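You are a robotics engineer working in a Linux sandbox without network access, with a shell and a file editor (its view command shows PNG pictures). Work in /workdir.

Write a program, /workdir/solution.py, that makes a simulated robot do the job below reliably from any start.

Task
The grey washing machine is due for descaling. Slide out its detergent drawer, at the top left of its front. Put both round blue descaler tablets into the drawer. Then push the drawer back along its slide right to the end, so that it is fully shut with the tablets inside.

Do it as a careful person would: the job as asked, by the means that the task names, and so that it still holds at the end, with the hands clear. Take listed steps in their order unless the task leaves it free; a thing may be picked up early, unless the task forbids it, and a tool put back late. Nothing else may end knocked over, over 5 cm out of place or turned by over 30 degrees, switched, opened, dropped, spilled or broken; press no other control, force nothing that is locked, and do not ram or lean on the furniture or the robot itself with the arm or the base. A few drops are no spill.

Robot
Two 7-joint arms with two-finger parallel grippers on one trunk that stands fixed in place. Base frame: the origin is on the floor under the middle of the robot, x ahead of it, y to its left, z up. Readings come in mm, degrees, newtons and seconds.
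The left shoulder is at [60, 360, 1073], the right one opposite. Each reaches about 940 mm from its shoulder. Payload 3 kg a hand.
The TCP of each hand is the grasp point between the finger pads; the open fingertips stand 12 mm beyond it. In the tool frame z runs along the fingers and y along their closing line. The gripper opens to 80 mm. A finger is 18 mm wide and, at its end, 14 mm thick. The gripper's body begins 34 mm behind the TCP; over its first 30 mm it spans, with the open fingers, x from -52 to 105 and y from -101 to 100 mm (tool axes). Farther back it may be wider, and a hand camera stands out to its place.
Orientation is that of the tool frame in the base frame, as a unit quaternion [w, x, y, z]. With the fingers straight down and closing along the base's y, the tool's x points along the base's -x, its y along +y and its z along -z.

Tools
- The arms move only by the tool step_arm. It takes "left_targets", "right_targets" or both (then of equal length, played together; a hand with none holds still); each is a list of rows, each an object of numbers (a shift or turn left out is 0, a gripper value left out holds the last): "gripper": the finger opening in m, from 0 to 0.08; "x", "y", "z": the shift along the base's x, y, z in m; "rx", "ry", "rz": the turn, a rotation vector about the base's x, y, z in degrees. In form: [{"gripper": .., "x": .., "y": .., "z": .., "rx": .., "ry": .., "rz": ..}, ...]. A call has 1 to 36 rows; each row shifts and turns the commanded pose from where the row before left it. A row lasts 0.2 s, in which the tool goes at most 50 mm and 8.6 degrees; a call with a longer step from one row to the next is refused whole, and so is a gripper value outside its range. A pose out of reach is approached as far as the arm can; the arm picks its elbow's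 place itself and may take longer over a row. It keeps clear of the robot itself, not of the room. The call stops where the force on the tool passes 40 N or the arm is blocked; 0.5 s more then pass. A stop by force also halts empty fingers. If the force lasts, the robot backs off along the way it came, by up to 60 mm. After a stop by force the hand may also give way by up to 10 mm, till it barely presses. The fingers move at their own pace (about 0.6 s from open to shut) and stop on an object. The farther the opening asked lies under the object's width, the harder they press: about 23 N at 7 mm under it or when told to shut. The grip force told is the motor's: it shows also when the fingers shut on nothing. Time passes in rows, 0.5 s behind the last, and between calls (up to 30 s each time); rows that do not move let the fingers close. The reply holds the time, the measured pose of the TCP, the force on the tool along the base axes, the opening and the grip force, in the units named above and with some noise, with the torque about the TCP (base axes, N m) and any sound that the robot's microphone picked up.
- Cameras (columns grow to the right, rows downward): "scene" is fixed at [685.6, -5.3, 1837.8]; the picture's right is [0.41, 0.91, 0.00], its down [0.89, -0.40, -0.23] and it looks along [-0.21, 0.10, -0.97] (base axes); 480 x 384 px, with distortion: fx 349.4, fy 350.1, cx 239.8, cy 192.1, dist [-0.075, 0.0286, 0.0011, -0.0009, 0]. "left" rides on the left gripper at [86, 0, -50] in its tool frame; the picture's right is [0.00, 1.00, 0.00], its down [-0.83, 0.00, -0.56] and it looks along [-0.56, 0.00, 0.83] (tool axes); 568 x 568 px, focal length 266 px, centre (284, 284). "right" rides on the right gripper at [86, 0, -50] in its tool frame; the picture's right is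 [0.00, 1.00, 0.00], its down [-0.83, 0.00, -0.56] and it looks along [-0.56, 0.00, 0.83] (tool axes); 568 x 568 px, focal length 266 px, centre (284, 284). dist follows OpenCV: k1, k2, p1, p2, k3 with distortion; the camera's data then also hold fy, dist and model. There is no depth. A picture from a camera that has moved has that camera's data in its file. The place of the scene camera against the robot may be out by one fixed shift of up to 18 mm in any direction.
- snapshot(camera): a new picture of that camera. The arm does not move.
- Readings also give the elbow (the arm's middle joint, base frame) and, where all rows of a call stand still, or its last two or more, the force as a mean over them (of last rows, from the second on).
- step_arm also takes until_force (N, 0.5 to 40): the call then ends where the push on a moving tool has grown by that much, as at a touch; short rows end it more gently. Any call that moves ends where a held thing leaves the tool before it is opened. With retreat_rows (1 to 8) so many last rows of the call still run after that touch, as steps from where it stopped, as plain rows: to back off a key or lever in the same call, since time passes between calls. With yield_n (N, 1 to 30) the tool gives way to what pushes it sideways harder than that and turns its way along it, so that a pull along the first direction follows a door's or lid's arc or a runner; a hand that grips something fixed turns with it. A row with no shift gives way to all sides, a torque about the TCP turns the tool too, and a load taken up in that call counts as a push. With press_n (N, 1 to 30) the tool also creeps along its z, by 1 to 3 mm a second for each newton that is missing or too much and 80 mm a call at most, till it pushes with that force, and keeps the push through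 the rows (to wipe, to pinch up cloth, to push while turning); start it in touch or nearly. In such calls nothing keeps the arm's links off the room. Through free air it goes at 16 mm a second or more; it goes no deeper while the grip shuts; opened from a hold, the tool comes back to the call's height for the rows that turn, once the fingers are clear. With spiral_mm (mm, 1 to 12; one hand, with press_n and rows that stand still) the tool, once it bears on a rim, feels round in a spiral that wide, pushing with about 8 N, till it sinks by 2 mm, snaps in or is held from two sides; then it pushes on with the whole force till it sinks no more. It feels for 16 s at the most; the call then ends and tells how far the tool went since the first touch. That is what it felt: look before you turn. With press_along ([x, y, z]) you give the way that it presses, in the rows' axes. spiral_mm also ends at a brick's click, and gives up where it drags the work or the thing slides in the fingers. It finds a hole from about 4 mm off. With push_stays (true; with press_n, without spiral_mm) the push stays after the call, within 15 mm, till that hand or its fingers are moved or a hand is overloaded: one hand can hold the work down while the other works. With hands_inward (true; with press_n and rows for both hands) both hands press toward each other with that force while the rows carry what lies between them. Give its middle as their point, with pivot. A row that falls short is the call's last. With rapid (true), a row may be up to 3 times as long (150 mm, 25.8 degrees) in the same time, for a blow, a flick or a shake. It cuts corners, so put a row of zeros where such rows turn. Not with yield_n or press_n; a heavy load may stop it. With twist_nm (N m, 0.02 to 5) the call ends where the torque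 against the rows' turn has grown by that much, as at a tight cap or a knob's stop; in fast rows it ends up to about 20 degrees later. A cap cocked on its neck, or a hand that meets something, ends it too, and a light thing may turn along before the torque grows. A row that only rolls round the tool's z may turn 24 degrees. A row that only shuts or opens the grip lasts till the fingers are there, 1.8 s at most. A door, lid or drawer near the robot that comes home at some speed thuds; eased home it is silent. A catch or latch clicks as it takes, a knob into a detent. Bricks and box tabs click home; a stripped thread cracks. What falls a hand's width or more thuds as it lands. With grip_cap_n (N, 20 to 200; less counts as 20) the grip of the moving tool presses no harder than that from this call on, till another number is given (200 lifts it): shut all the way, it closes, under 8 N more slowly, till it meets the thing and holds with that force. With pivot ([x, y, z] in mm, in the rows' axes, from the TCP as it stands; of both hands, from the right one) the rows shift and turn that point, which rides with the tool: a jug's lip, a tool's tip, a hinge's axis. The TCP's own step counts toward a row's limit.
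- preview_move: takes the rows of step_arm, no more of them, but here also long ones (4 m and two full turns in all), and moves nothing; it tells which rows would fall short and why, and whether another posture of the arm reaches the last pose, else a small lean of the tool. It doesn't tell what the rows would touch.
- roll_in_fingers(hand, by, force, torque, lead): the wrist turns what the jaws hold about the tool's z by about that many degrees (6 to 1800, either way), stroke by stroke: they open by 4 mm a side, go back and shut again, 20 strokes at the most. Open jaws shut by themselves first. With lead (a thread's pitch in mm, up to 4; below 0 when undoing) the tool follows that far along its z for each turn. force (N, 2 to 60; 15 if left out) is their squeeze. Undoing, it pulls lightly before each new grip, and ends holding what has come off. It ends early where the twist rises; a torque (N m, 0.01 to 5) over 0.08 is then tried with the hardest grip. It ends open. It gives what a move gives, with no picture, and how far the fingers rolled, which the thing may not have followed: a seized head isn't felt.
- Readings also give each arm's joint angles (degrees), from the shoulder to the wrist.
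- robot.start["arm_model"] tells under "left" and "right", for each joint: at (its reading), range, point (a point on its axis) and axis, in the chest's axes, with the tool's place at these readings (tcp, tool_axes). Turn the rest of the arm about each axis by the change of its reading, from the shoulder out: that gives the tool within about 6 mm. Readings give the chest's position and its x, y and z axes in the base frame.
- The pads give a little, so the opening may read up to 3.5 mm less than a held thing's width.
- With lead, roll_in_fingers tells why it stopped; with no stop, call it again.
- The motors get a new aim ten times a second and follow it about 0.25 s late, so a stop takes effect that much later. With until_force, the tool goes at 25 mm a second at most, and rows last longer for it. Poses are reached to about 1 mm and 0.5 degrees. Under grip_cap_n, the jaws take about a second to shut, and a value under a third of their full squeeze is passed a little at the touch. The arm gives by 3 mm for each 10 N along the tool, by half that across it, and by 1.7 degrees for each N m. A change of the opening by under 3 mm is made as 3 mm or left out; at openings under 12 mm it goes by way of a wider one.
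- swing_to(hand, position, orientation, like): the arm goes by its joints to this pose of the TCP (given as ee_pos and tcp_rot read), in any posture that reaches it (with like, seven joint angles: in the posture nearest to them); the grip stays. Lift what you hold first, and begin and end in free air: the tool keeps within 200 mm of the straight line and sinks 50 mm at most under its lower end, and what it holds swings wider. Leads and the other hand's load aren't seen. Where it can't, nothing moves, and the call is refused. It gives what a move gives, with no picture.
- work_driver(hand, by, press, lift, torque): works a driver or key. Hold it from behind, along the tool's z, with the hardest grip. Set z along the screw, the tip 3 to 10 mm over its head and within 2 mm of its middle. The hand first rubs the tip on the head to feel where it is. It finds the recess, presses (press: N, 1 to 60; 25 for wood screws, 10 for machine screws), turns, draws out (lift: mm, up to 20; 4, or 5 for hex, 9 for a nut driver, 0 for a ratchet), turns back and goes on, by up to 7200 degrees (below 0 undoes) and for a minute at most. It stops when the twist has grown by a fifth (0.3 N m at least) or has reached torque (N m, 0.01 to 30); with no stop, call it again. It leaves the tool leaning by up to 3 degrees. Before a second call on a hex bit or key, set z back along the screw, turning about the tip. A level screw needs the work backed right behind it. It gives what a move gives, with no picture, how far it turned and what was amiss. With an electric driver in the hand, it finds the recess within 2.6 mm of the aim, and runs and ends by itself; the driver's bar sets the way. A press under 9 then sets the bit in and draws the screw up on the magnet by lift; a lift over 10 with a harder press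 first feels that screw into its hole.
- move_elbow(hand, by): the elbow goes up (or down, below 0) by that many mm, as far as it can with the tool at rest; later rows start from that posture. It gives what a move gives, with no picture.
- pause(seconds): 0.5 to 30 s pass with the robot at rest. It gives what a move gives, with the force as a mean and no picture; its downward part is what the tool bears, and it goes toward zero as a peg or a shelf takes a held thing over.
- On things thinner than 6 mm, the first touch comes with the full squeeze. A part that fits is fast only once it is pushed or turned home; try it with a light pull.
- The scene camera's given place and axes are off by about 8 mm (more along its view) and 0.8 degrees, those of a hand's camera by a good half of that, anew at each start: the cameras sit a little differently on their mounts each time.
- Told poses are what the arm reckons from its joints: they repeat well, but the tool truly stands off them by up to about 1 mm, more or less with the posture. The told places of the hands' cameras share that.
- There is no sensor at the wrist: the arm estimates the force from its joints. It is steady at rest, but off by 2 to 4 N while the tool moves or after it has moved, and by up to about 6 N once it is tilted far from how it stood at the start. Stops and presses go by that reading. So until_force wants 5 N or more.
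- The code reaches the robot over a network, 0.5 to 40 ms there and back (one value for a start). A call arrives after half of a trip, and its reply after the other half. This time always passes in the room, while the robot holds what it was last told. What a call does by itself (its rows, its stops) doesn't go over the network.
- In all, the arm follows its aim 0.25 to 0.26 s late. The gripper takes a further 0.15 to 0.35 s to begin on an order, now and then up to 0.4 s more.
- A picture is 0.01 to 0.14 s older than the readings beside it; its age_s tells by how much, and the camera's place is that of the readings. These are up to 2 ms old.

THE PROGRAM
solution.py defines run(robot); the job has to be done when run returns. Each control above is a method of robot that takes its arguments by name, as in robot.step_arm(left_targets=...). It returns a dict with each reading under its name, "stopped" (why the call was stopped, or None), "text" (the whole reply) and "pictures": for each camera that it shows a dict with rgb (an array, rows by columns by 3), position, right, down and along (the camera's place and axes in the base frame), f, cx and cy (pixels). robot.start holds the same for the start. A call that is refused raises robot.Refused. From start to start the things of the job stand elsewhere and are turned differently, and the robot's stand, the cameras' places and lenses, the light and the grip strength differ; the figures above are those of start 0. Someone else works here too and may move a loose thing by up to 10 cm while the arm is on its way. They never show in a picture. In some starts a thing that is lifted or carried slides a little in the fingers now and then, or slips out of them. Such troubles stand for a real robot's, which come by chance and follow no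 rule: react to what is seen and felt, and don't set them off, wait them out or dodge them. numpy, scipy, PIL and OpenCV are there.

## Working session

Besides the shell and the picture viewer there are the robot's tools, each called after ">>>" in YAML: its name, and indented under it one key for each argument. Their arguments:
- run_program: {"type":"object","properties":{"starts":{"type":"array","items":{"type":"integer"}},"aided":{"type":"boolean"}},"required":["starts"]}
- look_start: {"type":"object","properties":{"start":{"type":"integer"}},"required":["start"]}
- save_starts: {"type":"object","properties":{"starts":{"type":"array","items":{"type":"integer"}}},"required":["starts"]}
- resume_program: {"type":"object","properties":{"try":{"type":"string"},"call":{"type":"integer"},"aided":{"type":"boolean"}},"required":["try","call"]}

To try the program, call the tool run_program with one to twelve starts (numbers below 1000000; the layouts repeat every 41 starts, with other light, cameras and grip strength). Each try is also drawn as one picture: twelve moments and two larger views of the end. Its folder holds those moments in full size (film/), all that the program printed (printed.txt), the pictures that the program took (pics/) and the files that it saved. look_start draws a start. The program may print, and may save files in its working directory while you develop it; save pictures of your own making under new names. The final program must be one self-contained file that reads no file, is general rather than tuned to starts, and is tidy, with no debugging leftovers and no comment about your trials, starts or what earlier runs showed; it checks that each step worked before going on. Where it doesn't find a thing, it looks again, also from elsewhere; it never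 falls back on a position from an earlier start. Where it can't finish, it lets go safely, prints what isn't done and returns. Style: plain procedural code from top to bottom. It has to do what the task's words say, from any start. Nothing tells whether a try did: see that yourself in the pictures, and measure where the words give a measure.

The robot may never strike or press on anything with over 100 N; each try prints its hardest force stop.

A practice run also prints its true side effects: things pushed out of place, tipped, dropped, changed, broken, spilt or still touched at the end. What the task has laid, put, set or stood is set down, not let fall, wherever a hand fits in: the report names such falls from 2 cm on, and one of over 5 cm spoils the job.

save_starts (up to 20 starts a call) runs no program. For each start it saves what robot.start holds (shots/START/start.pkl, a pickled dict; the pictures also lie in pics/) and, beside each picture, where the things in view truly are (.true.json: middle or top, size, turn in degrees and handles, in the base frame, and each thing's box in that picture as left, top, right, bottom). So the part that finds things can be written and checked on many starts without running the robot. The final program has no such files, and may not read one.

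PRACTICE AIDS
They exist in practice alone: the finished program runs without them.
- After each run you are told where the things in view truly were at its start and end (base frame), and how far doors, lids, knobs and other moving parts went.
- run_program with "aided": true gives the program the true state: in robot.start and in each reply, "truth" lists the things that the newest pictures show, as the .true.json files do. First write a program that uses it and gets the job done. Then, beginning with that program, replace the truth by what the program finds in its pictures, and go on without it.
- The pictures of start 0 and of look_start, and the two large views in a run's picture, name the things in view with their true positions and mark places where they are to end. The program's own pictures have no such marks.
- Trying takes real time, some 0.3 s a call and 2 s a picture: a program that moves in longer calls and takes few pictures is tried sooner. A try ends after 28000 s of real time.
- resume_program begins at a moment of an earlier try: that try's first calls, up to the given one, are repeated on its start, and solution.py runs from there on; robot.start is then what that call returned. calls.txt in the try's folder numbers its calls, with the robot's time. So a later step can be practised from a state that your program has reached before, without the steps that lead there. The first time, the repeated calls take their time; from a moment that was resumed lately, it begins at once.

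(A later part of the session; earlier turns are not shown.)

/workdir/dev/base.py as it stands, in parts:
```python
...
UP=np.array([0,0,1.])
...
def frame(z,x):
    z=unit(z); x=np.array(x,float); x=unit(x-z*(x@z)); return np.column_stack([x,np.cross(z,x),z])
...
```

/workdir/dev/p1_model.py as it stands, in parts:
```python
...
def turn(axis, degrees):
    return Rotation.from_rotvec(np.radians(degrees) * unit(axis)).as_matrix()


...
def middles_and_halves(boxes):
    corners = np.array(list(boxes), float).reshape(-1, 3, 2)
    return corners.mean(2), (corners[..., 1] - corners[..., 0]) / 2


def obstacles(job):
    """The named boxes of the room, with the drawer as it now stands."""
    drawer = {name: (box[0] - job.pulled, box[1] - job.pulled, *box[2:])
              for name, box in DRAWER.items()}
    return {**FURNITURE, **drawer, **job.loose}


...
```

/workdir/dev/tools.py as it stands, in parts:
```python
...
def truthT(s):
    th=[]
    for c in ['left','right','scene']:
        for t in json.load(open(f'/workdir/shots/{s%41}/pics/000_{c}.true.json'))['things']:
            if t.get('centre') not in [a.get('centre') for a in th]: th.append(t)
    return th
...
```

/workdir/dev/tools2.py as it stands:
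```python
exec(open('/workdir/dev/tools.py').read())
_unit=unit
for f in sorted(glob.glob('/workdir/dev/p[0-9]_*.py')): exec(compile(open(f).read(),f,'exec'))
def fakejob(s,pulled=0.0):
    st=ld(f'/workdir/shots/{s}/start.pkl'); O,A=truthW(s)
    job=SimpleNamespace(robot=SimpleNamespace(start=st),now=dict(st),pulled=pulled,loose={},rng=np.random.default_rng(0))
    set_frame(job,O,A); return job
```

View /workdir/v/b.png

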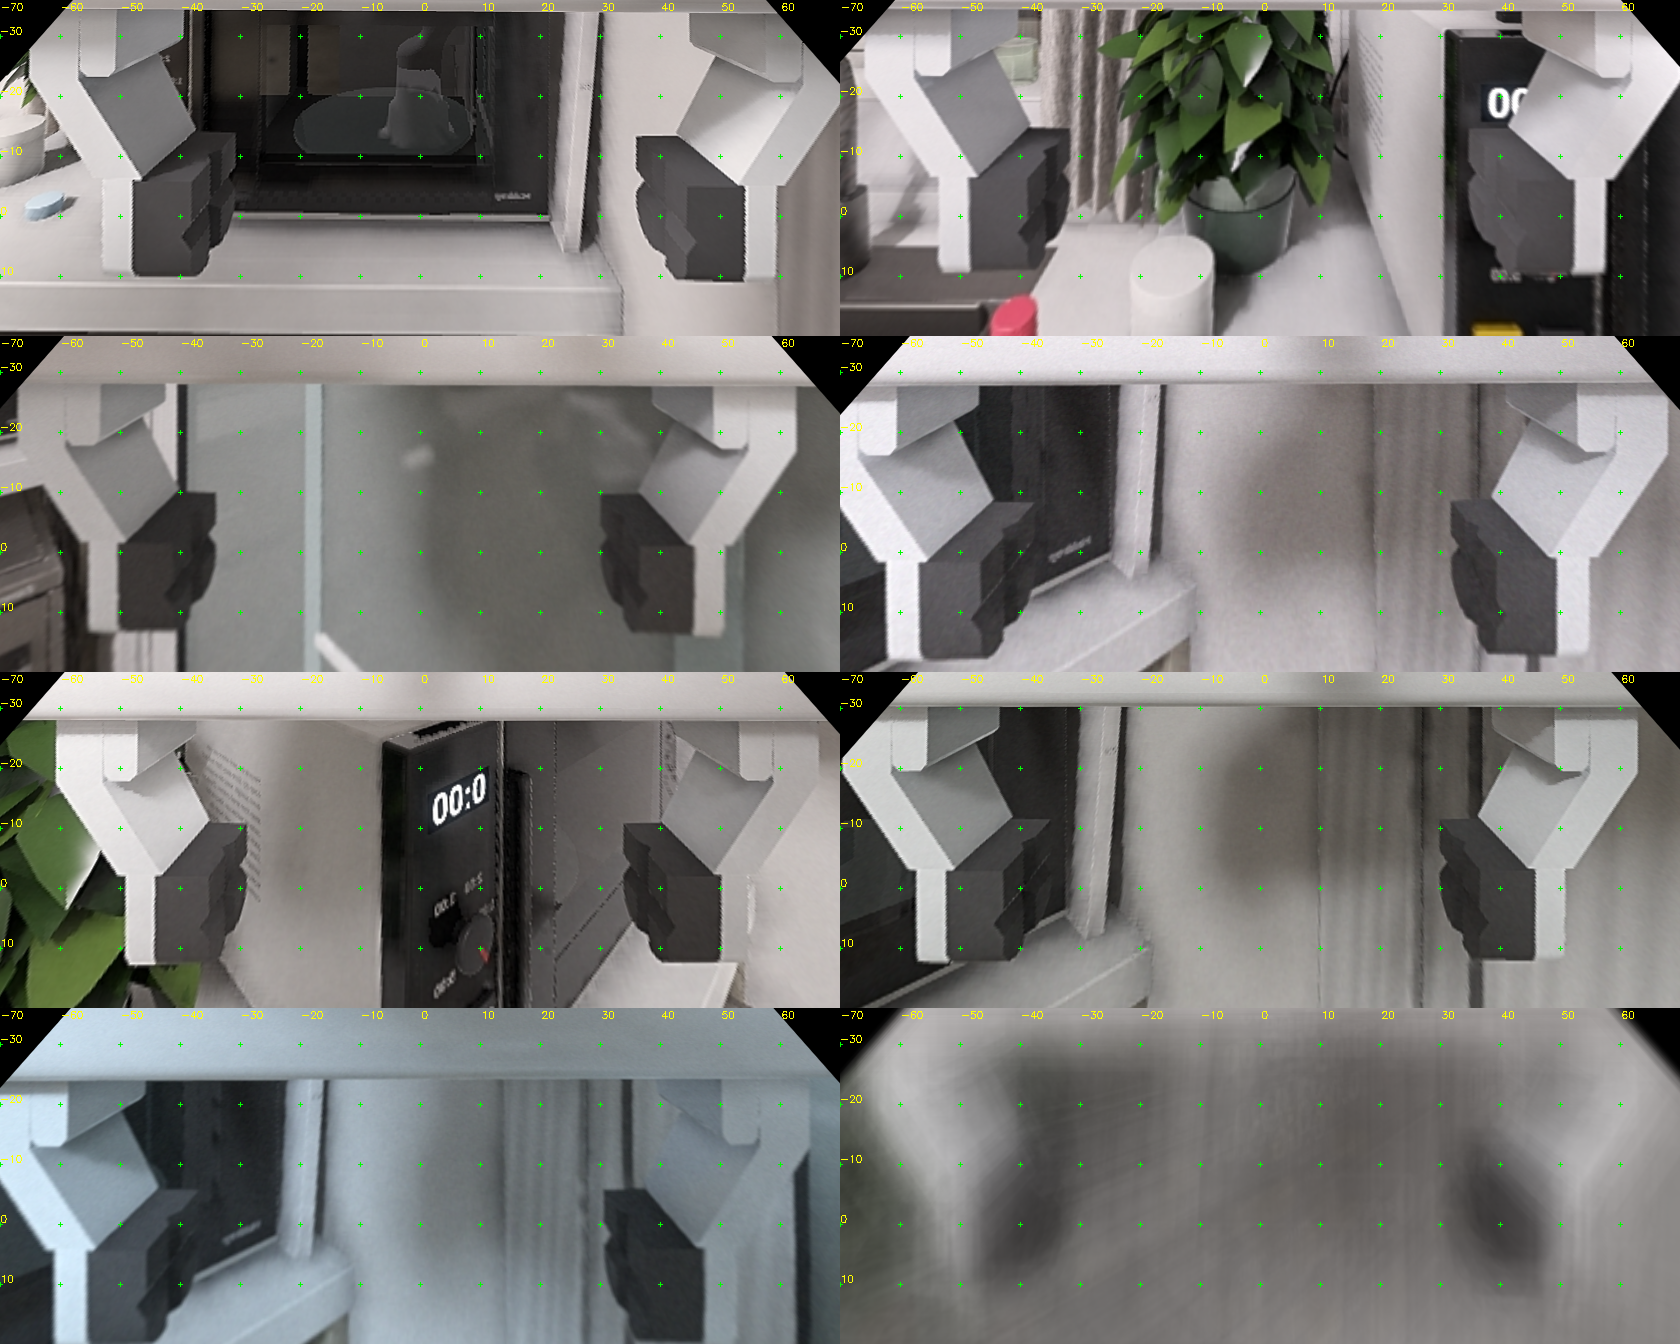

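```bash
cd /workdir; cat > dev/p2_vision.py <<'E'
# ---------------------------------------------------------------- seeing

PAD_CORNER = np.array([9.0, 9.5, -4.0])


def tool_pose(readings, hand):
    """TCP and tool axes in the base frame."""
    w, x, y, z = readings[f"{hand}_tcp_rot"]
    return np.array(readings[f"{hand}_ee_pos"], float), Rotation.from_quat([x, y, z, w]).as_matrix()


def view_of(picture):
    """A picture with its camera in the base frame, freed of distortion."""
    lens = np.array([[picture["f"], 0, picture["cx"] - 0.5],
                     [0, picture.get("fy", picture["f"]), picture["cy"] - 0.5], [0, 0, 1]])
    rgb = np.ascontiguousarray(picture["rgb"], np.uint8)
    if "dist" in picture:
        rgb = cv2.undistort(rgb, lens, np.array(picture["dist"], float))
    axes = np.column_stack([picture[name] for name in ("right", "down", "along")])
    return SimpleNamespace(rgb=rgb, lens=lens, place=np.array(picture["position"], float),
                           axes=Rotation.from_matrix(axes).as_matrix(),
                           free=np.ones(rgb.shape[:2], np.uint8))


def brightness(view, blur):
    return cv2.GaussianBlur(np.log(view.rgb.astype(np.float32).mean(2) + 25), (0, 0), blur)


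def project(view, points):
    """Pixels of points in the base frame; those behind the camera land far outside."""
    local = (points - view.place) @ view.axes
    pixels = (local / np.maximum(local[..., 2:], 1e-3)) @ view.lens.T
    return np.where(local[..., 2:] > 10, np.clip(pixels[..., :2], -3000, 3000), -3000)


def sample(image, pixels):
    """The image's values at pixels, NaN outside it."""
    flat = pixels.reshape(-1, 2).astype(np.float32)
    rows = np.pad(flat, ((0, -len(flat) % 1024), (0, 0))).reshape(-1, 1024, 2)
    values = cv2.remap(image, rows, None, cv2.INTER_LINEAR, borderValue=np.nan)
    return values.ravel()[:len(flat)].reshape(pixels.shape[:-1])


def grid(*ranges):
    return np.stack(np.meshgrid(*ranges, indexing="ij"), -1).reshape(-1, len(ranges))


def polish(score, start, step):
    """The nearest maximum of score."""
    simplex = np.vstack([start, start + np.diag(step)])
    return minimize(lambda x: -score(x), start, method="Nelder-Mead",
                    options={"initial_simplex": simplex, "xatol": 0.02, "fatol": 1e-4}).x


def mount_error(picture, readings, hand):
    """How a hand's camera sits off its given place, from the pads' borders on the fingers.

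    Returns its shift in its own axes, its roll, and the contrast found at these borders.
    """
    view = view_of(picture)
    tcp, tool = tool_pose(readings, hand)
    x, y, z = PAD_CORNER + V * readings[f"{hand}_finger_gap"] / 2
    pairs = [((x, y + 0.8, z + s), (x, y - 0.8, z + s)) for s in np.linspace(2, 14, 8)]
    pairs += [((x - s, y + 0.4, z - 0.8), (x - s, y - 0.4, z + 0.8)) for s in np.linspace(2, 15, 8)]
    pairs = np.concatenate([pairs, np.array(pairs) * [1, -1, 1]])
    local = (pairs @ tool.T + tcp - view.place) @ view.axes

    def contrast(image, shifts, roll):
        points = (local - np.reshape(shifts, (-1, 1, 1, 3))) @ turn(UP, roll)
        values = sample(image, ((points / points[..., 2:]) @ view.lens.T)[..., :2])
        return np.tanh(np.nan_to_num(values[..., 0] - values[..., 1]) * 2).mean(1)

    shifts = grid(*[np.arange(-14.0, 14.1)] * 3)
    best = shifts[contrast(brightness(view, 1.5), shifts, 0).argmax()]
    image = brightness(view, 2.0)
    best = polish(lambda e: contrast(image, e[:3], e[3])[0], np.append(best, 0), [0.5] * 3 + [0.2])
    return best[:3], best[3], contrast(image, best[:3], best[3])[0]


def hand_view(job, hand, picture, readings):
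    """A hand camera's picture with the mount's error taken out and the gripper masked."""
    view = view_of(picture)
    shift, roll = job.mounts[hand]
    view.place = view.place + view.axes @ shift
    view.axes = view.axes @ turn(UP, roll)
    tcp, tool = tool_pose(readings, hand)
    inner = readings[f"{hand}_finger_gap"] / 2
    parts = [grid((-11, 11), side * (inner + np.array([-1, thick])), reach)
             for side in (-1, 1) for thick, reach in ((16, (-6, 13)), (28, (-45, -6)))]
    for corners in parts + [grid((-20, 25), (-110, 110), (-80, -32))]:
        outline = cv2.convexHull(project(view, corners @ tool.T + tcp).astype(np.int32))
        cv2.fillConvexPoly(view.free, outline, 0)
    return view


def first_hit(start, ways, boxes):
    """How far rays go before they meet one of the boxes, and the number of that box."""
    centres, halves = middles_and_halves(boxes)
    with np.errstate(divide="ignore", invalid="ignore"):
        ends = np.array([(centres + side * halves - start) / ways[:, None] for side in (-1, 1)])
    near, far = ends.min(0).max(2), ends.max(0).min(2)
    near = np.where((near <= far) & (near > 0), near, np.inf)
    return near.min(1), near.argmin(1)


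def blue_spots(view):
    """Masks of the patches that are bluer than what lies around them."""
    rgb = cv2.GaussianBlur(view.rgb.astype(np.float32), (0, 0), 1) + 20
    blue = np.log(rgb[..., 2] / rgb[..., 0])
    blue -= np.median(blue[(view.free > 0) & (rgb.mean(2) > 90)])
    strong = cv2.morphologyEx(((blue > 0.09) & (rgb.mean(2) > 60)).astype(np.uint8) * view.free,
                              cv2.MORPH_OPEN, np.ones((3, 3), np.uint8))
    count, labels, stats, _ = cv2.connectedComponentsWithStats(strong)
    for label in range(1, count):
        if not 30 < stats[label, cv2.CC_STAT_AREA] < 12000:
            continue
        core = (labels == label).astype(np.uint8)
        near = cv2.dilate(core, np.ones((5, 5), np.uint8)) > 0
        around = (cv2.dilate(core, np.ones((13, 13), np.uint8)) > 0) & ~near
        inside, outside = np.median(blue[core > 0]), np.median(blue[around])
        if inside - outside > 0.08:
            yield near & (blue > (inside + outside) / 2)


def tablets_in(job, view):
    """The tablets that a picture shows lying on something.

    Each has its middle, the name of its support, and fit: the share of overlap between
    the blue patch and the outline of a tablet that lies flat there.
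    """
    supports = {name: box for name, box in obstacles(job).items()
                if name in ("shelf", "machine", "counter", "tray")}
    eye = job.axes.T @ (view.place - job.origin)
    angles = np.linspace(0, 2 * np.pi, 24, endpoint=False)
    rim = np.array([(TABLET_RADIUS * np.cos(a), TABLET_RADIUS * np.sin(a), side * TABLET_HEIGHT / 2)
                    for a in angles for side in (-1, 1)])
    found = []
    for spot in blue_spots(view):
        rows, columns = np.nonzero(spot)
        pixel = [columns.mean(), rows.mean(), 1]
        way = job.axes.T @ view.axes @ np.linalg.solve(view.lens, pixel)
        for name, box in supports.items():
            reach = (box[5] + TABLET_HEIGHT / 2 - eye[2]) / min(way[2], -1e-6)
            middle = eye + reach * way
            if reach < 0 or not (box[0] - 8 < middle[0] < box[1] and box[2] - 8 < middle[1] < box[3] + 8):
                continue
            outline = project(view, (middle + rim) @ job.axes.T + job.origin)
            shape = cv2.fillConvexPoly(np.zeros(spot.shape, np.uint8),
                                       cv2.convexHull((outline * 16).astype(np.int32)), 1, shift=4) > 0
            found.append(SimpleNamespace(middle=middle, support=name, area=spot.sum() / shape.sum(),
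                                         fit=(shape & spot).sum() / (shape | spot).sum()))
            break
    return found


E
cat > dev/t8.py <<'E'
exec(open('dev/tools2.py').read())
np.set_printoptions(precision=2)
M={};E0=[];E1=[]
for s in range(41):
    job=fakejob(s); st=job.now; job.mounts={}
    for h in OTHER:
        sh,ro,c=mount_error(st['pictures'][h],st,h); job.mounts[h]=(sh,ro); M[s,h]=np.r_[sh,ro,c]
    T=np.array([job.axes.T@(t['centre']-job.origin) for t in truthT(s) if t['name']=='descaler tablet'])
    line=f'{s}'
    for c in ('right','left','scene'):
        v=hand_view(job,c,st['pictures'][c],st) if c!='scene' else view_of(st['pictures'][c])
        for t in tablets_in(job,v):
            d=T-t.middle; d=d[np.linalg.norm(d,axis=1).argmin()][:2]
            if np.linalg.norm(d)<40:
                if c=='right':
                    line+=f' | {d.round(1)} {t.fit:.2f} {t.area:.2f}'; E1.append(job.axes[:2,:2]@d)
                elif t.fit<0.6: line+=f' | {c} lowfit {t.fit:.2f}'
            elif t.fit>0.3: line+=f' | FALSE {c} {t.support} {t.middle.round()} {t.fit:.2f}'
    print(line)
M=np.array(list(M.values())); print(M.mean(0),M.std(0),M.min(0),M.max(0),sep='\n'); print(np.mean(E1,0),np.std(E1,0),len(E1))
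E
time python3 dev/t8.py
```

```text
0
1 | [-0.1  0.5] 0.92 0.94 | [-32.2 -12.6] 0.60 1.68 | FALSE scene machine [ 240. -422.  868.] 0.95
2 | [ 6.9 -2.5] 0.89 0.89 | FALSE right machine [ 421. -445.  868.] 0.62 | FALSE scene machine [ 338. -412.  868.] 0.94 | FALSE scene machine [ 232. -466.  868.] 0.95
3 | FALSE right machine [ 312. -473.  868.] 0.59 | FALSE right machine [ 233. -324.  868.] 0.59
4 | [0.2 1.5] 0.92 0.93 | FALSE right machine [ 259. -334.  868.] 0.58
5 | FALSE scene machine [ 270. -266.  868.] 0.79
6 | [1.  3.1] 0.92 0.93 | FALSE right machine [ 322. -404.  868.] 0.69 | FALSE scene machine [ 308. -437.  868.] 0.94
7 | FALSE scene machine [ 332. -362.  868.] 0.63 | FALSE scene machine [ 230. -465.  868.] 0.88
8 | FALSE scene machine [ 296. -342.  868.] 0.85
9 | FALSE right machine [ 300. -492.  868.] 0.56 | FALSE right machine [ 221. -357.  868.] 0.55
10
11 | FALSE right machine [ 314. -498.  868.] 0.69 | FALSE right machine [ 250. -293.  868.] 0.64 | FALSE scene machine [ 154. -331.  868.] 0.85
12
13 | FALSE scene machine [ 223. -319.  868.] 0.87 | FALSE scene machine [ 266. -432.  868.] 0.84
14
15 | FALSE left machine [ 359. -368.  868.] 0.60 | FALSE scene machine [ 193. -480.  868.] 0.94 | FALSE scene machine [ 306. -396.  868.] 0.64
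16 | [3.4 4.1] 0.94 0.97 | [-28.8 -14.5] 0.63 1.59 | FALSE right machine [ 307. -191.  868.] 0.49 | FALSE scene machine [ 309. -430.  868.] 0.91
17 | [0.5 1.4] 0.93 0.95 | [-38.1   4. ] 0.59 1.69
18 | [0.5 1. ] 0.91 0.95 | [-29.2  -3.8] 0.56 1.79 | FALSE scene machine [ 281. -429.  868.] 0.94
19 | [0.3 1.3] 0.95 0.98 | [  3.  -20.9] 0.54 1.86
20 | FALSE right machine [ 261. -319.  868.] 0.58 | FALSE scene machine [ 273. -419.  868.] 0.87
21
22 | [0.5 2.9] 0.93 0.94 | [-34.2 -20.5] 0.65 1.54
23
24 | [-2.5 -6. ] 0.62 1.63 | [-11.9 -36.5] 0.63 1.59 | FALSE scene machine [ 215. -420.  868.] 0.33
25 | [-1.5 -2.9] 0.63 1.60 | FALSE right machine [ 290. -357.  868.] 0.69 | FALSE right machine [ 290. -190.  868.] 0.75 | FALSE scene machine [ 275. -446.  868.] 0.88
26 | [0.7 0.6] 0.94 0.94 | FALSE right machine [ 297. -316.  868.] 0.62 | FALSE right machine [ 290. -250.  868.] 0.73 | FALSE scene machine [ 323. -352.  868.] 0.95
27 | FALSE scene machine [ 286. -481.  868.] 0.91
28 | FALSE right machine [ 249. -490.  868.] 0.67 | FALSE right machine [ 262. -373.  868.] 0.66
29 | FALSE scene machine [ 321. -478.  868.] 0.93
30
31
32
33
34
35 | FALSE scene machine [ 225. -439.  868.] 0.95
36 | [ 32.8 -11. ] 0.57 1.77 | FALSE right machine [ 366. -429.  868.] 0.58
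37 | FALSE scene machine [ 246. -342.  868.] 0.85 | FALSE scene machine [ 301. -402.  868.] 0.87
38 | FALSE scene machine [ 308. -445.  868.] 0.94
39
40 | FALSE left machine [ 329. -411.  868.] 0.68 | FALSE scene machine [ 286. -457.  868.] 0.91
[-0.09  0.07 -0.26 -0.01  0.84]
[3.09 3.38 5.96 0.3  0.04]
[-10.45 -10.82 -15.24  -0.99   0.63]
[11.2   6.58 14.22  0.56  0.89]
[-8.26  0.85] [15.65 12.55] 20
real	0m14.142s
user	0m13.306s
sys	0m1.390s
```

```bash
cd /workdir; python3 - <<'E'
s=open('dev/p2_vision.py').read()
s=s.replace('''    supports = {name: box for name, box in obstacles(job).items()
                if name in ("shelf", "machine", "counter", "tray")}
''','''    supports = {name: obstacles(job)[name] for name in ("shelf", "machine", "counter", "tray")}
''')
s=s.replace("shifts = grid(*[np.arange(-14.0, 14.1)] * 3)","shifts = grid(np.arange(-15.0, 16), np.arange(-15.0, 16), np.arange(-26.0, 27, 1.5))")
open('dev/p2_vision.py','w').write(s)
E
python3 dev/t8.py
```

```text
0
1 | [0.2 0.5] 0.92 0.94 | [-0.3  0.3] 0.96 0.97
2 | [ 6.9 -2.5] 0.89 0.89 | [ 9.9 -2.5] 0.85 0.85
3 | [-2. -1.] 0.93 0.95 | [-2.4 -1. ] 0.96 0.96
4 | [0.2 1.5] 0.92 0.93 | [-0.7  1. ] 0.94 0.94
5 | FALSE scene shelf [ 260. -299.  966.] 0.73
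6 | [1.1 3.1] 0.92 0.93 | [0.7 2.5] 0.91 0.91
7 | FALSE scene shelf [ 301. -345.  966.] 0.52
8
9 | [-0.5 -0.3] 0.93 0.93 | [ 0.2 -0.8] 0.93 0.93
10
11 | [ 2.9 -1.3] 0.88 0.88 | [ 2.1 -0.5] 0.92 0.92
12
13
14
15 | left lowfit 0.38 | FALSE scene shelf [ 265. -365.  966.] 0.54
16 | [3.4 4.1] 0.94 0.97 | [2.3 4.7] 0.94 0.94 | FALSE right shelf [ 272. -258.  966.] 0.31
17 | [-0.   1.6] 0.93 0.95 | [0.2 1.5] 0.95 0.96
18 | [1.3 0.6] 0.91 0.95 | [0.3 0.9] 0.95 0.96
19 | [0.3 1.3] 0.95 0.98 | [1.6 2.1] 0.95 0.97
20 | [1.8 1.4] 0.97 1.00
21
22 | [1.1 2.7] 0.93 0.94 | [1.2 2.3] 0.92 0.92
23
24 | [ 0.2 -0.4] 0.98 0.99 | [ 0.9 -0.6] 0.96 0.97 | scene lowfit 0.37
25 | [1.  0.1] 0.98 0.98 | [ 1.2 -0.2] 0.93 0.93 | FALSE right shelf [ 264. -262.  966.] 0.74
26 | [0.4 0.8] 0.94 0.95 | [1.3 1. ] 0.96 0.96 | FALSE right shelf [ 257. -302.  966.] 0.57
27
28 | [-0.9 -3.3] 0.92 0.92 | [-1.8 -3.4] 0.92 0.92
29
30
31
32
33
34
35
36 | [0.1 1.6] 0.94 0.95 | [-0.3  1.9] 0.92 0.93
37
38
39
40 | left lowfit 0.49
[-0.13  0.23 -0.02  0.01  0.84]
[2.77 3.07 6.55 0.32 0.02]
[ -8.37  -6.1  -15.26  -1.     0.75]
[ 5.74  6.53 20.58  0.57  0.89]
[1.32 0.01] [2.55 1.21] 35
```

```bash
cd /workdir; cat > dev/t9.py <<'E'
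exec(open('dev/tools2.py').read())
np.set_printoptions(precision=2)
ims=[]
for s in (0,5,8,10,12,2,25,26):
    job=fakejob(s); st=job.now; job.mounts={}
    for h in OTHER:
        sh,ro,c=mount_error(st['pictures'][h],st,h); job.mounts[h]=(sh,ro)
    v=hand_view(job,'right',st['pictures']['right'],st)
    rgb = cv2.GaussianBlur(v.rgb.astype(np.float32), (0, 0), 1) + 20
    blue = np.log(rgb[..., 2] / rgb[..., 0]); m=np.median(blue[(v.free > 0) & (rgb.mean(2) > 90)]); print(s,m,v.free.mean(),job.mounts,len(list(blue_spots(v))))
    im=np.clip((blue-m)*500+80,0,255).astype(np.uint8); im[v.free==0]//=2; ims.append(im[::2,::2])
cv2.imwrite('v/b.png',np.vstack([np.hstack(ims[:4]),np.hstack(ims[4:])]))
E
python3 dev/t9.py
```

```text
0 -0.034923032 0.07152288732394366 {'left': (array([-2.43,  0.68,  2.93]), np.float64(0.5236100532249761)), 'right': (array([-1.63, -0.34,  2.6 ]), np.float64(0.23892013327873562))} 0
5 -0.17835392 0.08400181015671494 {'left': (array([3.02, 1.4 , 0.65]), np.float64(0.11843821332116328)), 'right': (array([-3.26, -2.94,  1.25]), np.float64(-0.002693965216256509))} 1
8 -0.14766425 0.08643498313826621 {'left': (array([-2.59,  2.5 ,  8.82]), np.float64(-0.060765306571117145)), 'right': (array([ 0.98, -2.45,  3.38]), np.float64(-0.2026810962352838))} 0
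10 -0.11476955 0.10648928783971434 {'left': (array([ 3.9 ,  6.27, -4.52]), np.float64(-0.12969662368328008)), 'right': (array([ 4.13, -2.88,  0.77]), np.float64(-0.0735021866801176))} 1
12 -0.21991917 0.0664333713548899 {'left': (array([-6.36,  2.64, -2.25]), np.float64(-0.2913828997600474)), 'right': (array([0.11, 3.85, 2.83]), np.float64(0.07356240194849283))} 1
2 -0.040979795 0.7956630628843483 {'left': (array([-2.9 ,  2.02,  0.03]), np.float64(0.5386679367307022)), 'right': (array([-1.08, -4.09, -0.85]), np.float64(0.14608477817400117))} 2
25 -0.06272831 0.7492499008133306 {'left': (array([-0.02,  0.06, -6.72]), np.float64(-0.5185647441666252)), 'right': (array([-1.3 ,  1.15, -3.31]), np.float64(0.014219077332753492))} 4
26 -0.012436182 0.7743720243999207 {'left': (array([ 0.04,  2.98, -9.31]), np.float64(-0.10595357127719793)), 'right': (array([-1.93, -1.85, -0.71]), np.float64(0.4220242759735544))} 4
```

View /workdir/v/b.png

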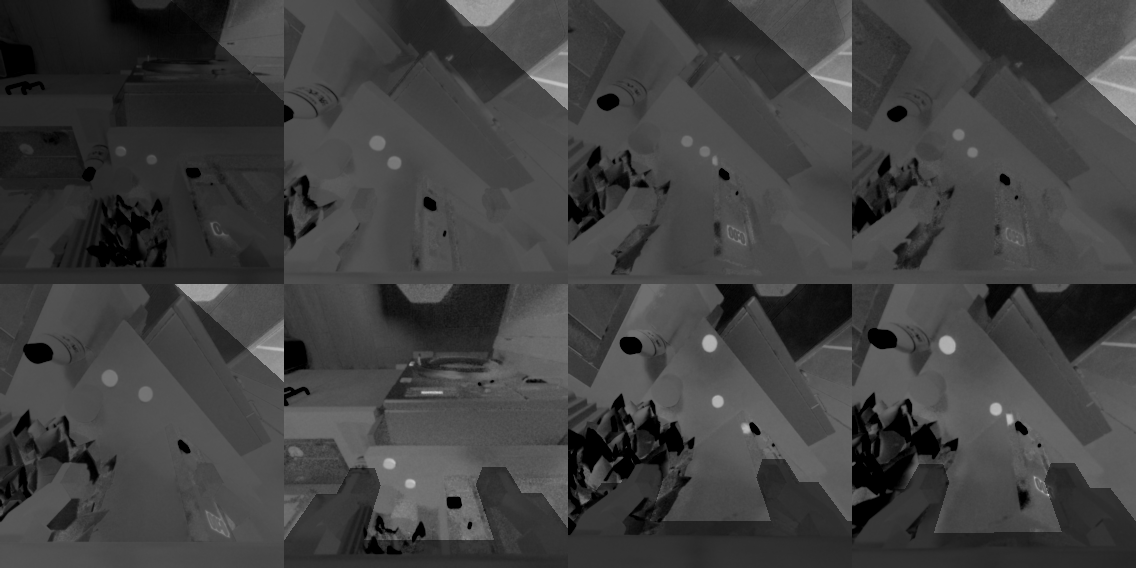

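```bash
cd /workdir; ls -la . dev runs; cat dev/p1_model.py
```

```text
.:
total 52
drwxr-xr-x  8 agent agent 4096 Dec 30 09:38 .
drwxr-xr-x 22 root  root  4096 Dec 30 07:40 ..
drwxr-xr-x  2 agent agent 4096 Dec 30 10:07 dev
-rw-r--r--  1 agent agent  586 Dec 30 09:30 mont.py
drwxr-xr-x  2 agent agent 4096 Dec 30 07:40 pics
drwxr-xr-x  7 agent agent 4096 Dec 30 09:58 runs
drwxr-xr-x 43 agent agent 4096 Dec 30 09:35 shots
-rw-r--r--  1 agent agent 5229 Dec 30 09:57 solution.py
drwxr-xr-x  3 agent agent 4096 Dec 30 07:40 start0
-rw-r--r--  1 agent agent  813 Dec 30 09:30 summ.py
-rw-r--r--  1 agent agent 1129 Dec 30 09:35 summ2.py
drwxr-xr-x  2 agent agent 4096 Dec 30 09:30 v

dev:
total 96
drwxr-xr-x 2 agent agent 4096 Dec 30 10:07 .
drwxr-xr-x 8 agent agent 4096 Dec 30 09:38 ..
-rw-r--r-- 1 agent agent 2394 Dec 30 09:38 base.py
-rw-r--r-- 1 agent agent  905 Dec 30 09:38 e1.py
-rw-r--r-- 1 agent agent 1589 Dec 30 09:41 e2.py
-rw-r--r-- 1 agent agent 1555 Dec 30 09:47 e3.py
-rw-r--r-- 1 agent agent 1589 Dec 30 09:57 e4.py
-rw-r--r-- 1 agent agent 1246 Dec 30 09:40 kin.py
-rw-r--r-- 1 agent agent 9706 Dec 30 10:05 p1_model.py
-rw-r--r-- 1 agent agent 7453 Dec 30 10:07 p2_vision.py
-rw-r--r-- 1 agent agent  718 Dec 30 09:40 t1.py
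-rw-r--r-- 1 agent agent 1342 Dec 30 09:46 t2.py
-rw-r--r-- 1 agent agent 1218 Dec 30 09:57 t3.py
-rw-r--r-- 1 agent agent  305 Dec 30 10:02 t4.py
-rw-r--r-- 1 agent agent  797 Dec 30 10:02 t5.py
-rw-r--r-- 1 agent agent 1155 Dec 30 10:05 t6.py
-rw-r--r-- 1 agent agent  566 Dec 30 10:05 t7.py
-rw-r--r-- 1 agent agent 1098 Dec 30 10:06 t8.py
-rw-r--r-- 1 agent agent  707 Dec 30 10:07 t9.py
-rw-r--r-- 1 agent agent 3206 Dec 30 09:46 tools.py
-rw-r--r-- 1 agent agent  391 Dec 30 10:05 tools2.py

runs:
total 28
drwxr-xr-x 7 agent agent 4096 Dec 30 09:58 .
drwxr-xr-x 8 agent agent 4096 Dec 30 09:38 ..
drwxr-xr-x 3 agent agent 4096 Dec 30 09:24 002_start1
drwxr-xr-x 4 agent agent 4096 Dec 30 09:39 005_start0
drwxr-xr-x 4 agent agent 4096 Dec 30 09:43 006_start5
drwxr-xr-x 4 agent agent 4096 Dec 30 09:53 007_start5
drwxr-xr-x 4 agent agent 4096 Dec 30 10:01 008_start0
"""Put two descaler tablets into the detergent drawer of the washing machine and shut it.

The work is planned in the machine's frame, which is found in the pictures of each run: its
origin is on the floor under the middle of the shut drawer's handle, u runs into the machine,
v to the left and z up. Lengths are in mm, angles in degrees, boxes (u0, u1, v0, v1, z0, z1).
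"""
from types import SimpleNamespace

import cv2
import numpy as np
from scipy.optimize import minimize
from scipy.spatial.transform import Rotation

U, V, UP = np.eye(3)
OTHER = {"left": "right", "right": "left"}

HANDLE = np.array([0.0, 0.0, 778.0])
SLIDE = 164.0
TRAY_FLOOR = 731.0
TABLET_RADIUS, TABLET_HEIGHT = 16.0, 13.0

FURNITURE = {
    "machine": (35, 640, -497, 97, 0, 862),
    "shelf": (158, 700, -547, 160, 920, 960),
    "counter": (85, 700, -2000, -540, 0, 838),
    "side panel": (90, 700, -540, -497, 0, 920),
    "dial": (2, 35, -210, -146, 760, 824),
    "buttons": (26, 35, -254, -96, 728, 756),
    "porthole": (-25, 35, -450, 50, 200, 718),
    "microwave": (226, 620, -326, 113, 960, 1232),
    "microwave controls": (212, 226, -318, -222, 985, 1200),
    "tubs": (280, 620, -310, 100, 1222, 1380),
    "board": (195, 470, 128, 160, 960, 1258),
    "pot": (291, 355, -542, -478, 960, 1020),
    "plant pot": (360, 496, -560, -423, 960, 1100),
    "leaves across": (350, 506, -601, -381, 1070, 1271),
    "leaves along": (318, 538, -569, -413, 1070, 1271),
    "bottle": (265, 342, -654, -592, 838, 1000),
    "sink wall": (420, 700, -2000, -600, 838, 2500),
    "wall": (-2000, 700, 156, 400, 0, 2500),
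    "door frame": (-110, 0, 148, 160, 0, 2500),
    "door handle": (-900, -730, 100, 160, 1020, 1090),
}
DRAWER = {
    "drawer front": (35, 49, -84, 84, 722, 836),
    "tray front": (49, 57, -70, 70, 725, 791),
    "tray right": (49, 245, -70, -67, 725, 791),
    "tray left": (49, 245, 67, 70, 725, 791),
    "tray": (57, 245, -67, 67, 725, TRAY_FLOOR),
    "handle": (-6, 35, -70, 70, 772, 784),
}
ROBOT_PLATE = (-185, 185, -490, 490, 690, 742)
ROBOT_MAST = (-170, -90, -40, 40, 742, 2000)
HAND = [
    (-18, 18, -103, 103, -108, -34),
    (-25, 25, -70, 70, -108, -65),
    (-32, 32, -32, 32, -112, -88),
    (-20, 20, -100, 100, -157, -108),
    (-52, -28, -18, 18, -81, -45),
    (88, 103, -13, 13, -60, -49),
    (77, 112, -13, 13, -83, -60),
    (30, 80, -6, 6, -98, -70),
]


class Unfinished(Exception):
    """The job cannot be carried on."""


# ---------------------------------------------------------------- geometry

def unit(vector):
    return np.asarray(vector, float) / np.linalg.norm(vector, axis=-1, keepdims=True)


def turn(axis, degrees):
    return Rotation.from_rotvec(np.radians(degrees) * unit(axis)).as_matrix()


def downward(yaw, tilt):
    """Tool axes, fingers down, camera toward -u turned by yaw, camera side raised by tilt."""
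    return turn(UP, yaw) @ np.diag([-1.0, 1.0, -1.0]) @ turn(V, tilt)


def middles_and_halves(boxes):
    corners = np.array(list(boxes), float).reshape(-1, 3, 2)
    return corners.mean(2), (corners[..., 1] - corners[..., 0]) / 2


def obstacles(job):
    """The named boxes of the room, with the drawer as it now stands."""
    drawer = {name: (box[0] - job.pulled, box[1] - job.pulled, *box[2:])
              for name, box in DRAWER.items()}
    return {**FURNITURE, **drawer, **job.loose}


# ---------------------------------------------------------------- the arms' model

def arm_model(job, hand):
    """Joint axes and tool of an arm at its first readings, in the machine's frame."""
    start = job.robot.start
    model = start["arm_model"][hand]
    axes = job.axes.T @ np.array(start["chest axes"]).T
    chest = job.axes.T @ (np.array(start["chest position"]) - job.origin)
    return SimpleNamespace(
        at=np.array(model["at"]), limits=np.array(model["range"]).T,
        points=np.array(model["point"]) @ axes.T + chest, lines=unit(model["axis"]) @ axes.T,
        tcp=axes @ model["tcp"] + chest, tool=axes @ np.array(model["tool_axes"]).T,
        inward=1 if hand == "right" else -1)


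def set_frame(job, origin, axes):
    job.origin, job.axes = origin, axes
    job.arms = {hand: arm_model(job, hand) for hand in OTHER}


def forward(arm, postures):
    """TCPs, tool axes, joint points and joint axes for rows of joint angles."""
    angles = np.radians(np.atleast_2d(postures) - arm.at)[:, :, None, None]
    rotation = np.tile(np.eye(3), (len(angles), 1, 1))
    shift = np.zeros((len(angles), 3))
    points, lines = np.zeros((2, len(angles), 7, 3))
    for i in range(7):
        points[:, i] = rotation @ arm.points[i] + shift
        lines[:, i] = rotation @ arm.lines[i]
        skew = np.cross(np.eye(3), arm.lines[i])
        rotation = rotation @ (np.eye(3) + np.sin(angles[:, i]) * skew
                               + (1 - np.cos(angles[:, i])) * (skew @ skew))
        shift = points[:, i] - rotation @ arm.points[i]
    return rotation @ arm.tcp + shift, rotation @ arm.tool, points, lines


def inverse(arm, place, axes, postures, steps):
    """Bring postures to tool poses by least joint motion; also tell which of them got there."""
    postures = np.array(np.atleast_2d(postures), float)
    for _ in range(steps):
        tcp, tool, points, lines = forward(arm, postures)
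        error = np.hstack([(place - tcp) / 200,
                           Rotation.from_matrix(axes @ tool.transpose(0, 2, 1)).as_rotvec()])
        jacobian = np.concatenate([np.cross(lines, tcp[:, None] - points) / 200, lines], 2)
        square = jacobian.transpose(0, 2, 1) @ jacobian + 2e-3 * np.eye(6)
        change = np.degrees(jacobian @ np.linalg.solve(square, error[..., None]))[..., 0]
        change /= np.maximum(1, np.abs(change).max(1, keepdims=True) / 25)
        postures = np.clip(postures + change, arm.limits[0] + 3, arm.limits[1] - 3)
    return postures, np.abs(error).max(1) < 4e-3


def arm_balls(arm, postures):
    """Balls that cover an arm: middles and radii. The last four stand for the gripper."""
    tcp, tool, points, lines = forward(arm, postures)
    shoulder, upper, elbow, wrist = (points[:, i] for i in (1, 2, 3, 4))
    forearm = lines[:, 4] * ((wrist - elbow) * lines[:, 4]).sum(1, keepdims=True)
    bow = arm.inward * lines[:, 5]
    balls = [(shoulder + side * 55 * lines[:, 1], 75) for side in (-1, 1)]
    balls += [(shoulder - drop * UP, 80) for drop in (130, 260)]
    balls += [(shoulder + part * (upper - shoulder), 68) for part in (0.35, 0.6, 0.8)]
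    balls += [(elbow + side * 50 * lines[:, 3], 66) for side in (-1, 1)]
    balls += [(wrist - part * forearm, 64) for part in (0.85, 0.7, 0.55)]
    balls += [(wrist - part * forearm + out * bow, 52)
              for part, out in ((0.4, 55), (0.25, 70), (0.12, 75))]
    balls += [(wrist + out * bow, 56) for out in (0, 40, 78)]
    balls += [(tcp - back * tool[:, :, 2], 49) for back in (135, 175, 215, 258)]
    balls += [(tcp + tool @ np.array(at, float), radius) for at, radius in (
        ((0, -62, -80), 62), ((0, 62, -80), 62), ((85, 0, -65), 30), ((0, 0, -35), 55))]
    return np.stack([ball[0] for ball in balls], 1), np.array([ball[1] for ball in balls], float)


def ball_gaps(middles, radii, boxes):
    centres, halves = middles_and_halves(boxes)
    outside = np.abs(middles[:, :, None] - centres) - halves
    distance = np.linalg.norm(np.maximum(outside, 0), axis=3) + np.minimum(outside.max(3), 0)
    return (distance - radii[:, None]).min((1, 2))


def hand_gaps(job, places, axes, opening, spared=()):
    """Least distance between the gripper and the room, by separating axes.

    The fingers may come near the boxes that are named in spared.
    """
    inner = opening / 2
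    fingers = [(-9.5, 9.5, *sorted((side * inner, side * (inner + thick))), *reach)
               for side in (-1, 1)
               for thick, reach in ((14, (-6, 12)), (20, (-15, -6)), (26, (-34, -15)))]
    room = obstacles(job)
    part_middles, part_halves = middles_and_halves(fingers + HAND)
    centres, halves = middles_and_halves(room.values())
    grace = np.zeros((len(part_middles), len(room)))
    grace[:len(fingers), [name in spared for name in room]] = 100
    gaps = []
    for first in range(0, len(places), 200):
        place, tool = places[first:first + 200], axes[first:first + 200]
        own = tool.transpose(0, 2, 1)
        crossed = np.cross(np.eye(3)[None, :, None], own[:, None]).reshape(-1, 9, 3)
        ways = np.concatenate([np.broadcast_to(np.eye(3), own.shape), own, unit(crossed + 1e-6)], 1)
        part_at = ways @ (place[:, :, None] + tool @ part_middles.T)
        apart = (np.abs(part_at[..., None] - (ways @ centres.T)[:, :, None])
                 - (np.abs(ways @ tool) @ part_halves.T)[..., None]
                 - (np.abs(ways) @ halves.T)[:, :, None])
        gaps.append((apart.max(1) + grace).min((1, 2)))
    return np.concatenate(gaps)


def arm_gaps(job, hand, postures):
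    """Least distance of an arm's links from the room, and of arm and gripper from the robot."""
    middles, radii = arm_balls(job.arms[hand], postures)
    other = OTHER[hand]
    theirs, their_radii = arm_balls(job.arms[other], job.now[f"{other}_joint angles"])

    def between(a, a_radii, b, b_radii):
        distance = np.linalg.norm(a[:, :, None] - b[:, None], axis=3)
        return (distance - a_radii[:, None] - b_radii).min((1, 2))

    return np.min([
        ball_gaps(middles[:, 4:-4], radii[4:-4], obstacles(job).values()),
        ball_gaps(middles[:, 4:] @ job.axes.T + job.origin, radii[4:], [ROBOT_PLATE, ROBOT_MAST]),
        between(middles[:, 4:], radii[4:], theirs, their_radii),
        between(middles[:, -11:], radii[-11:], middles[:, :6], radii[:6])], axis=0)
```

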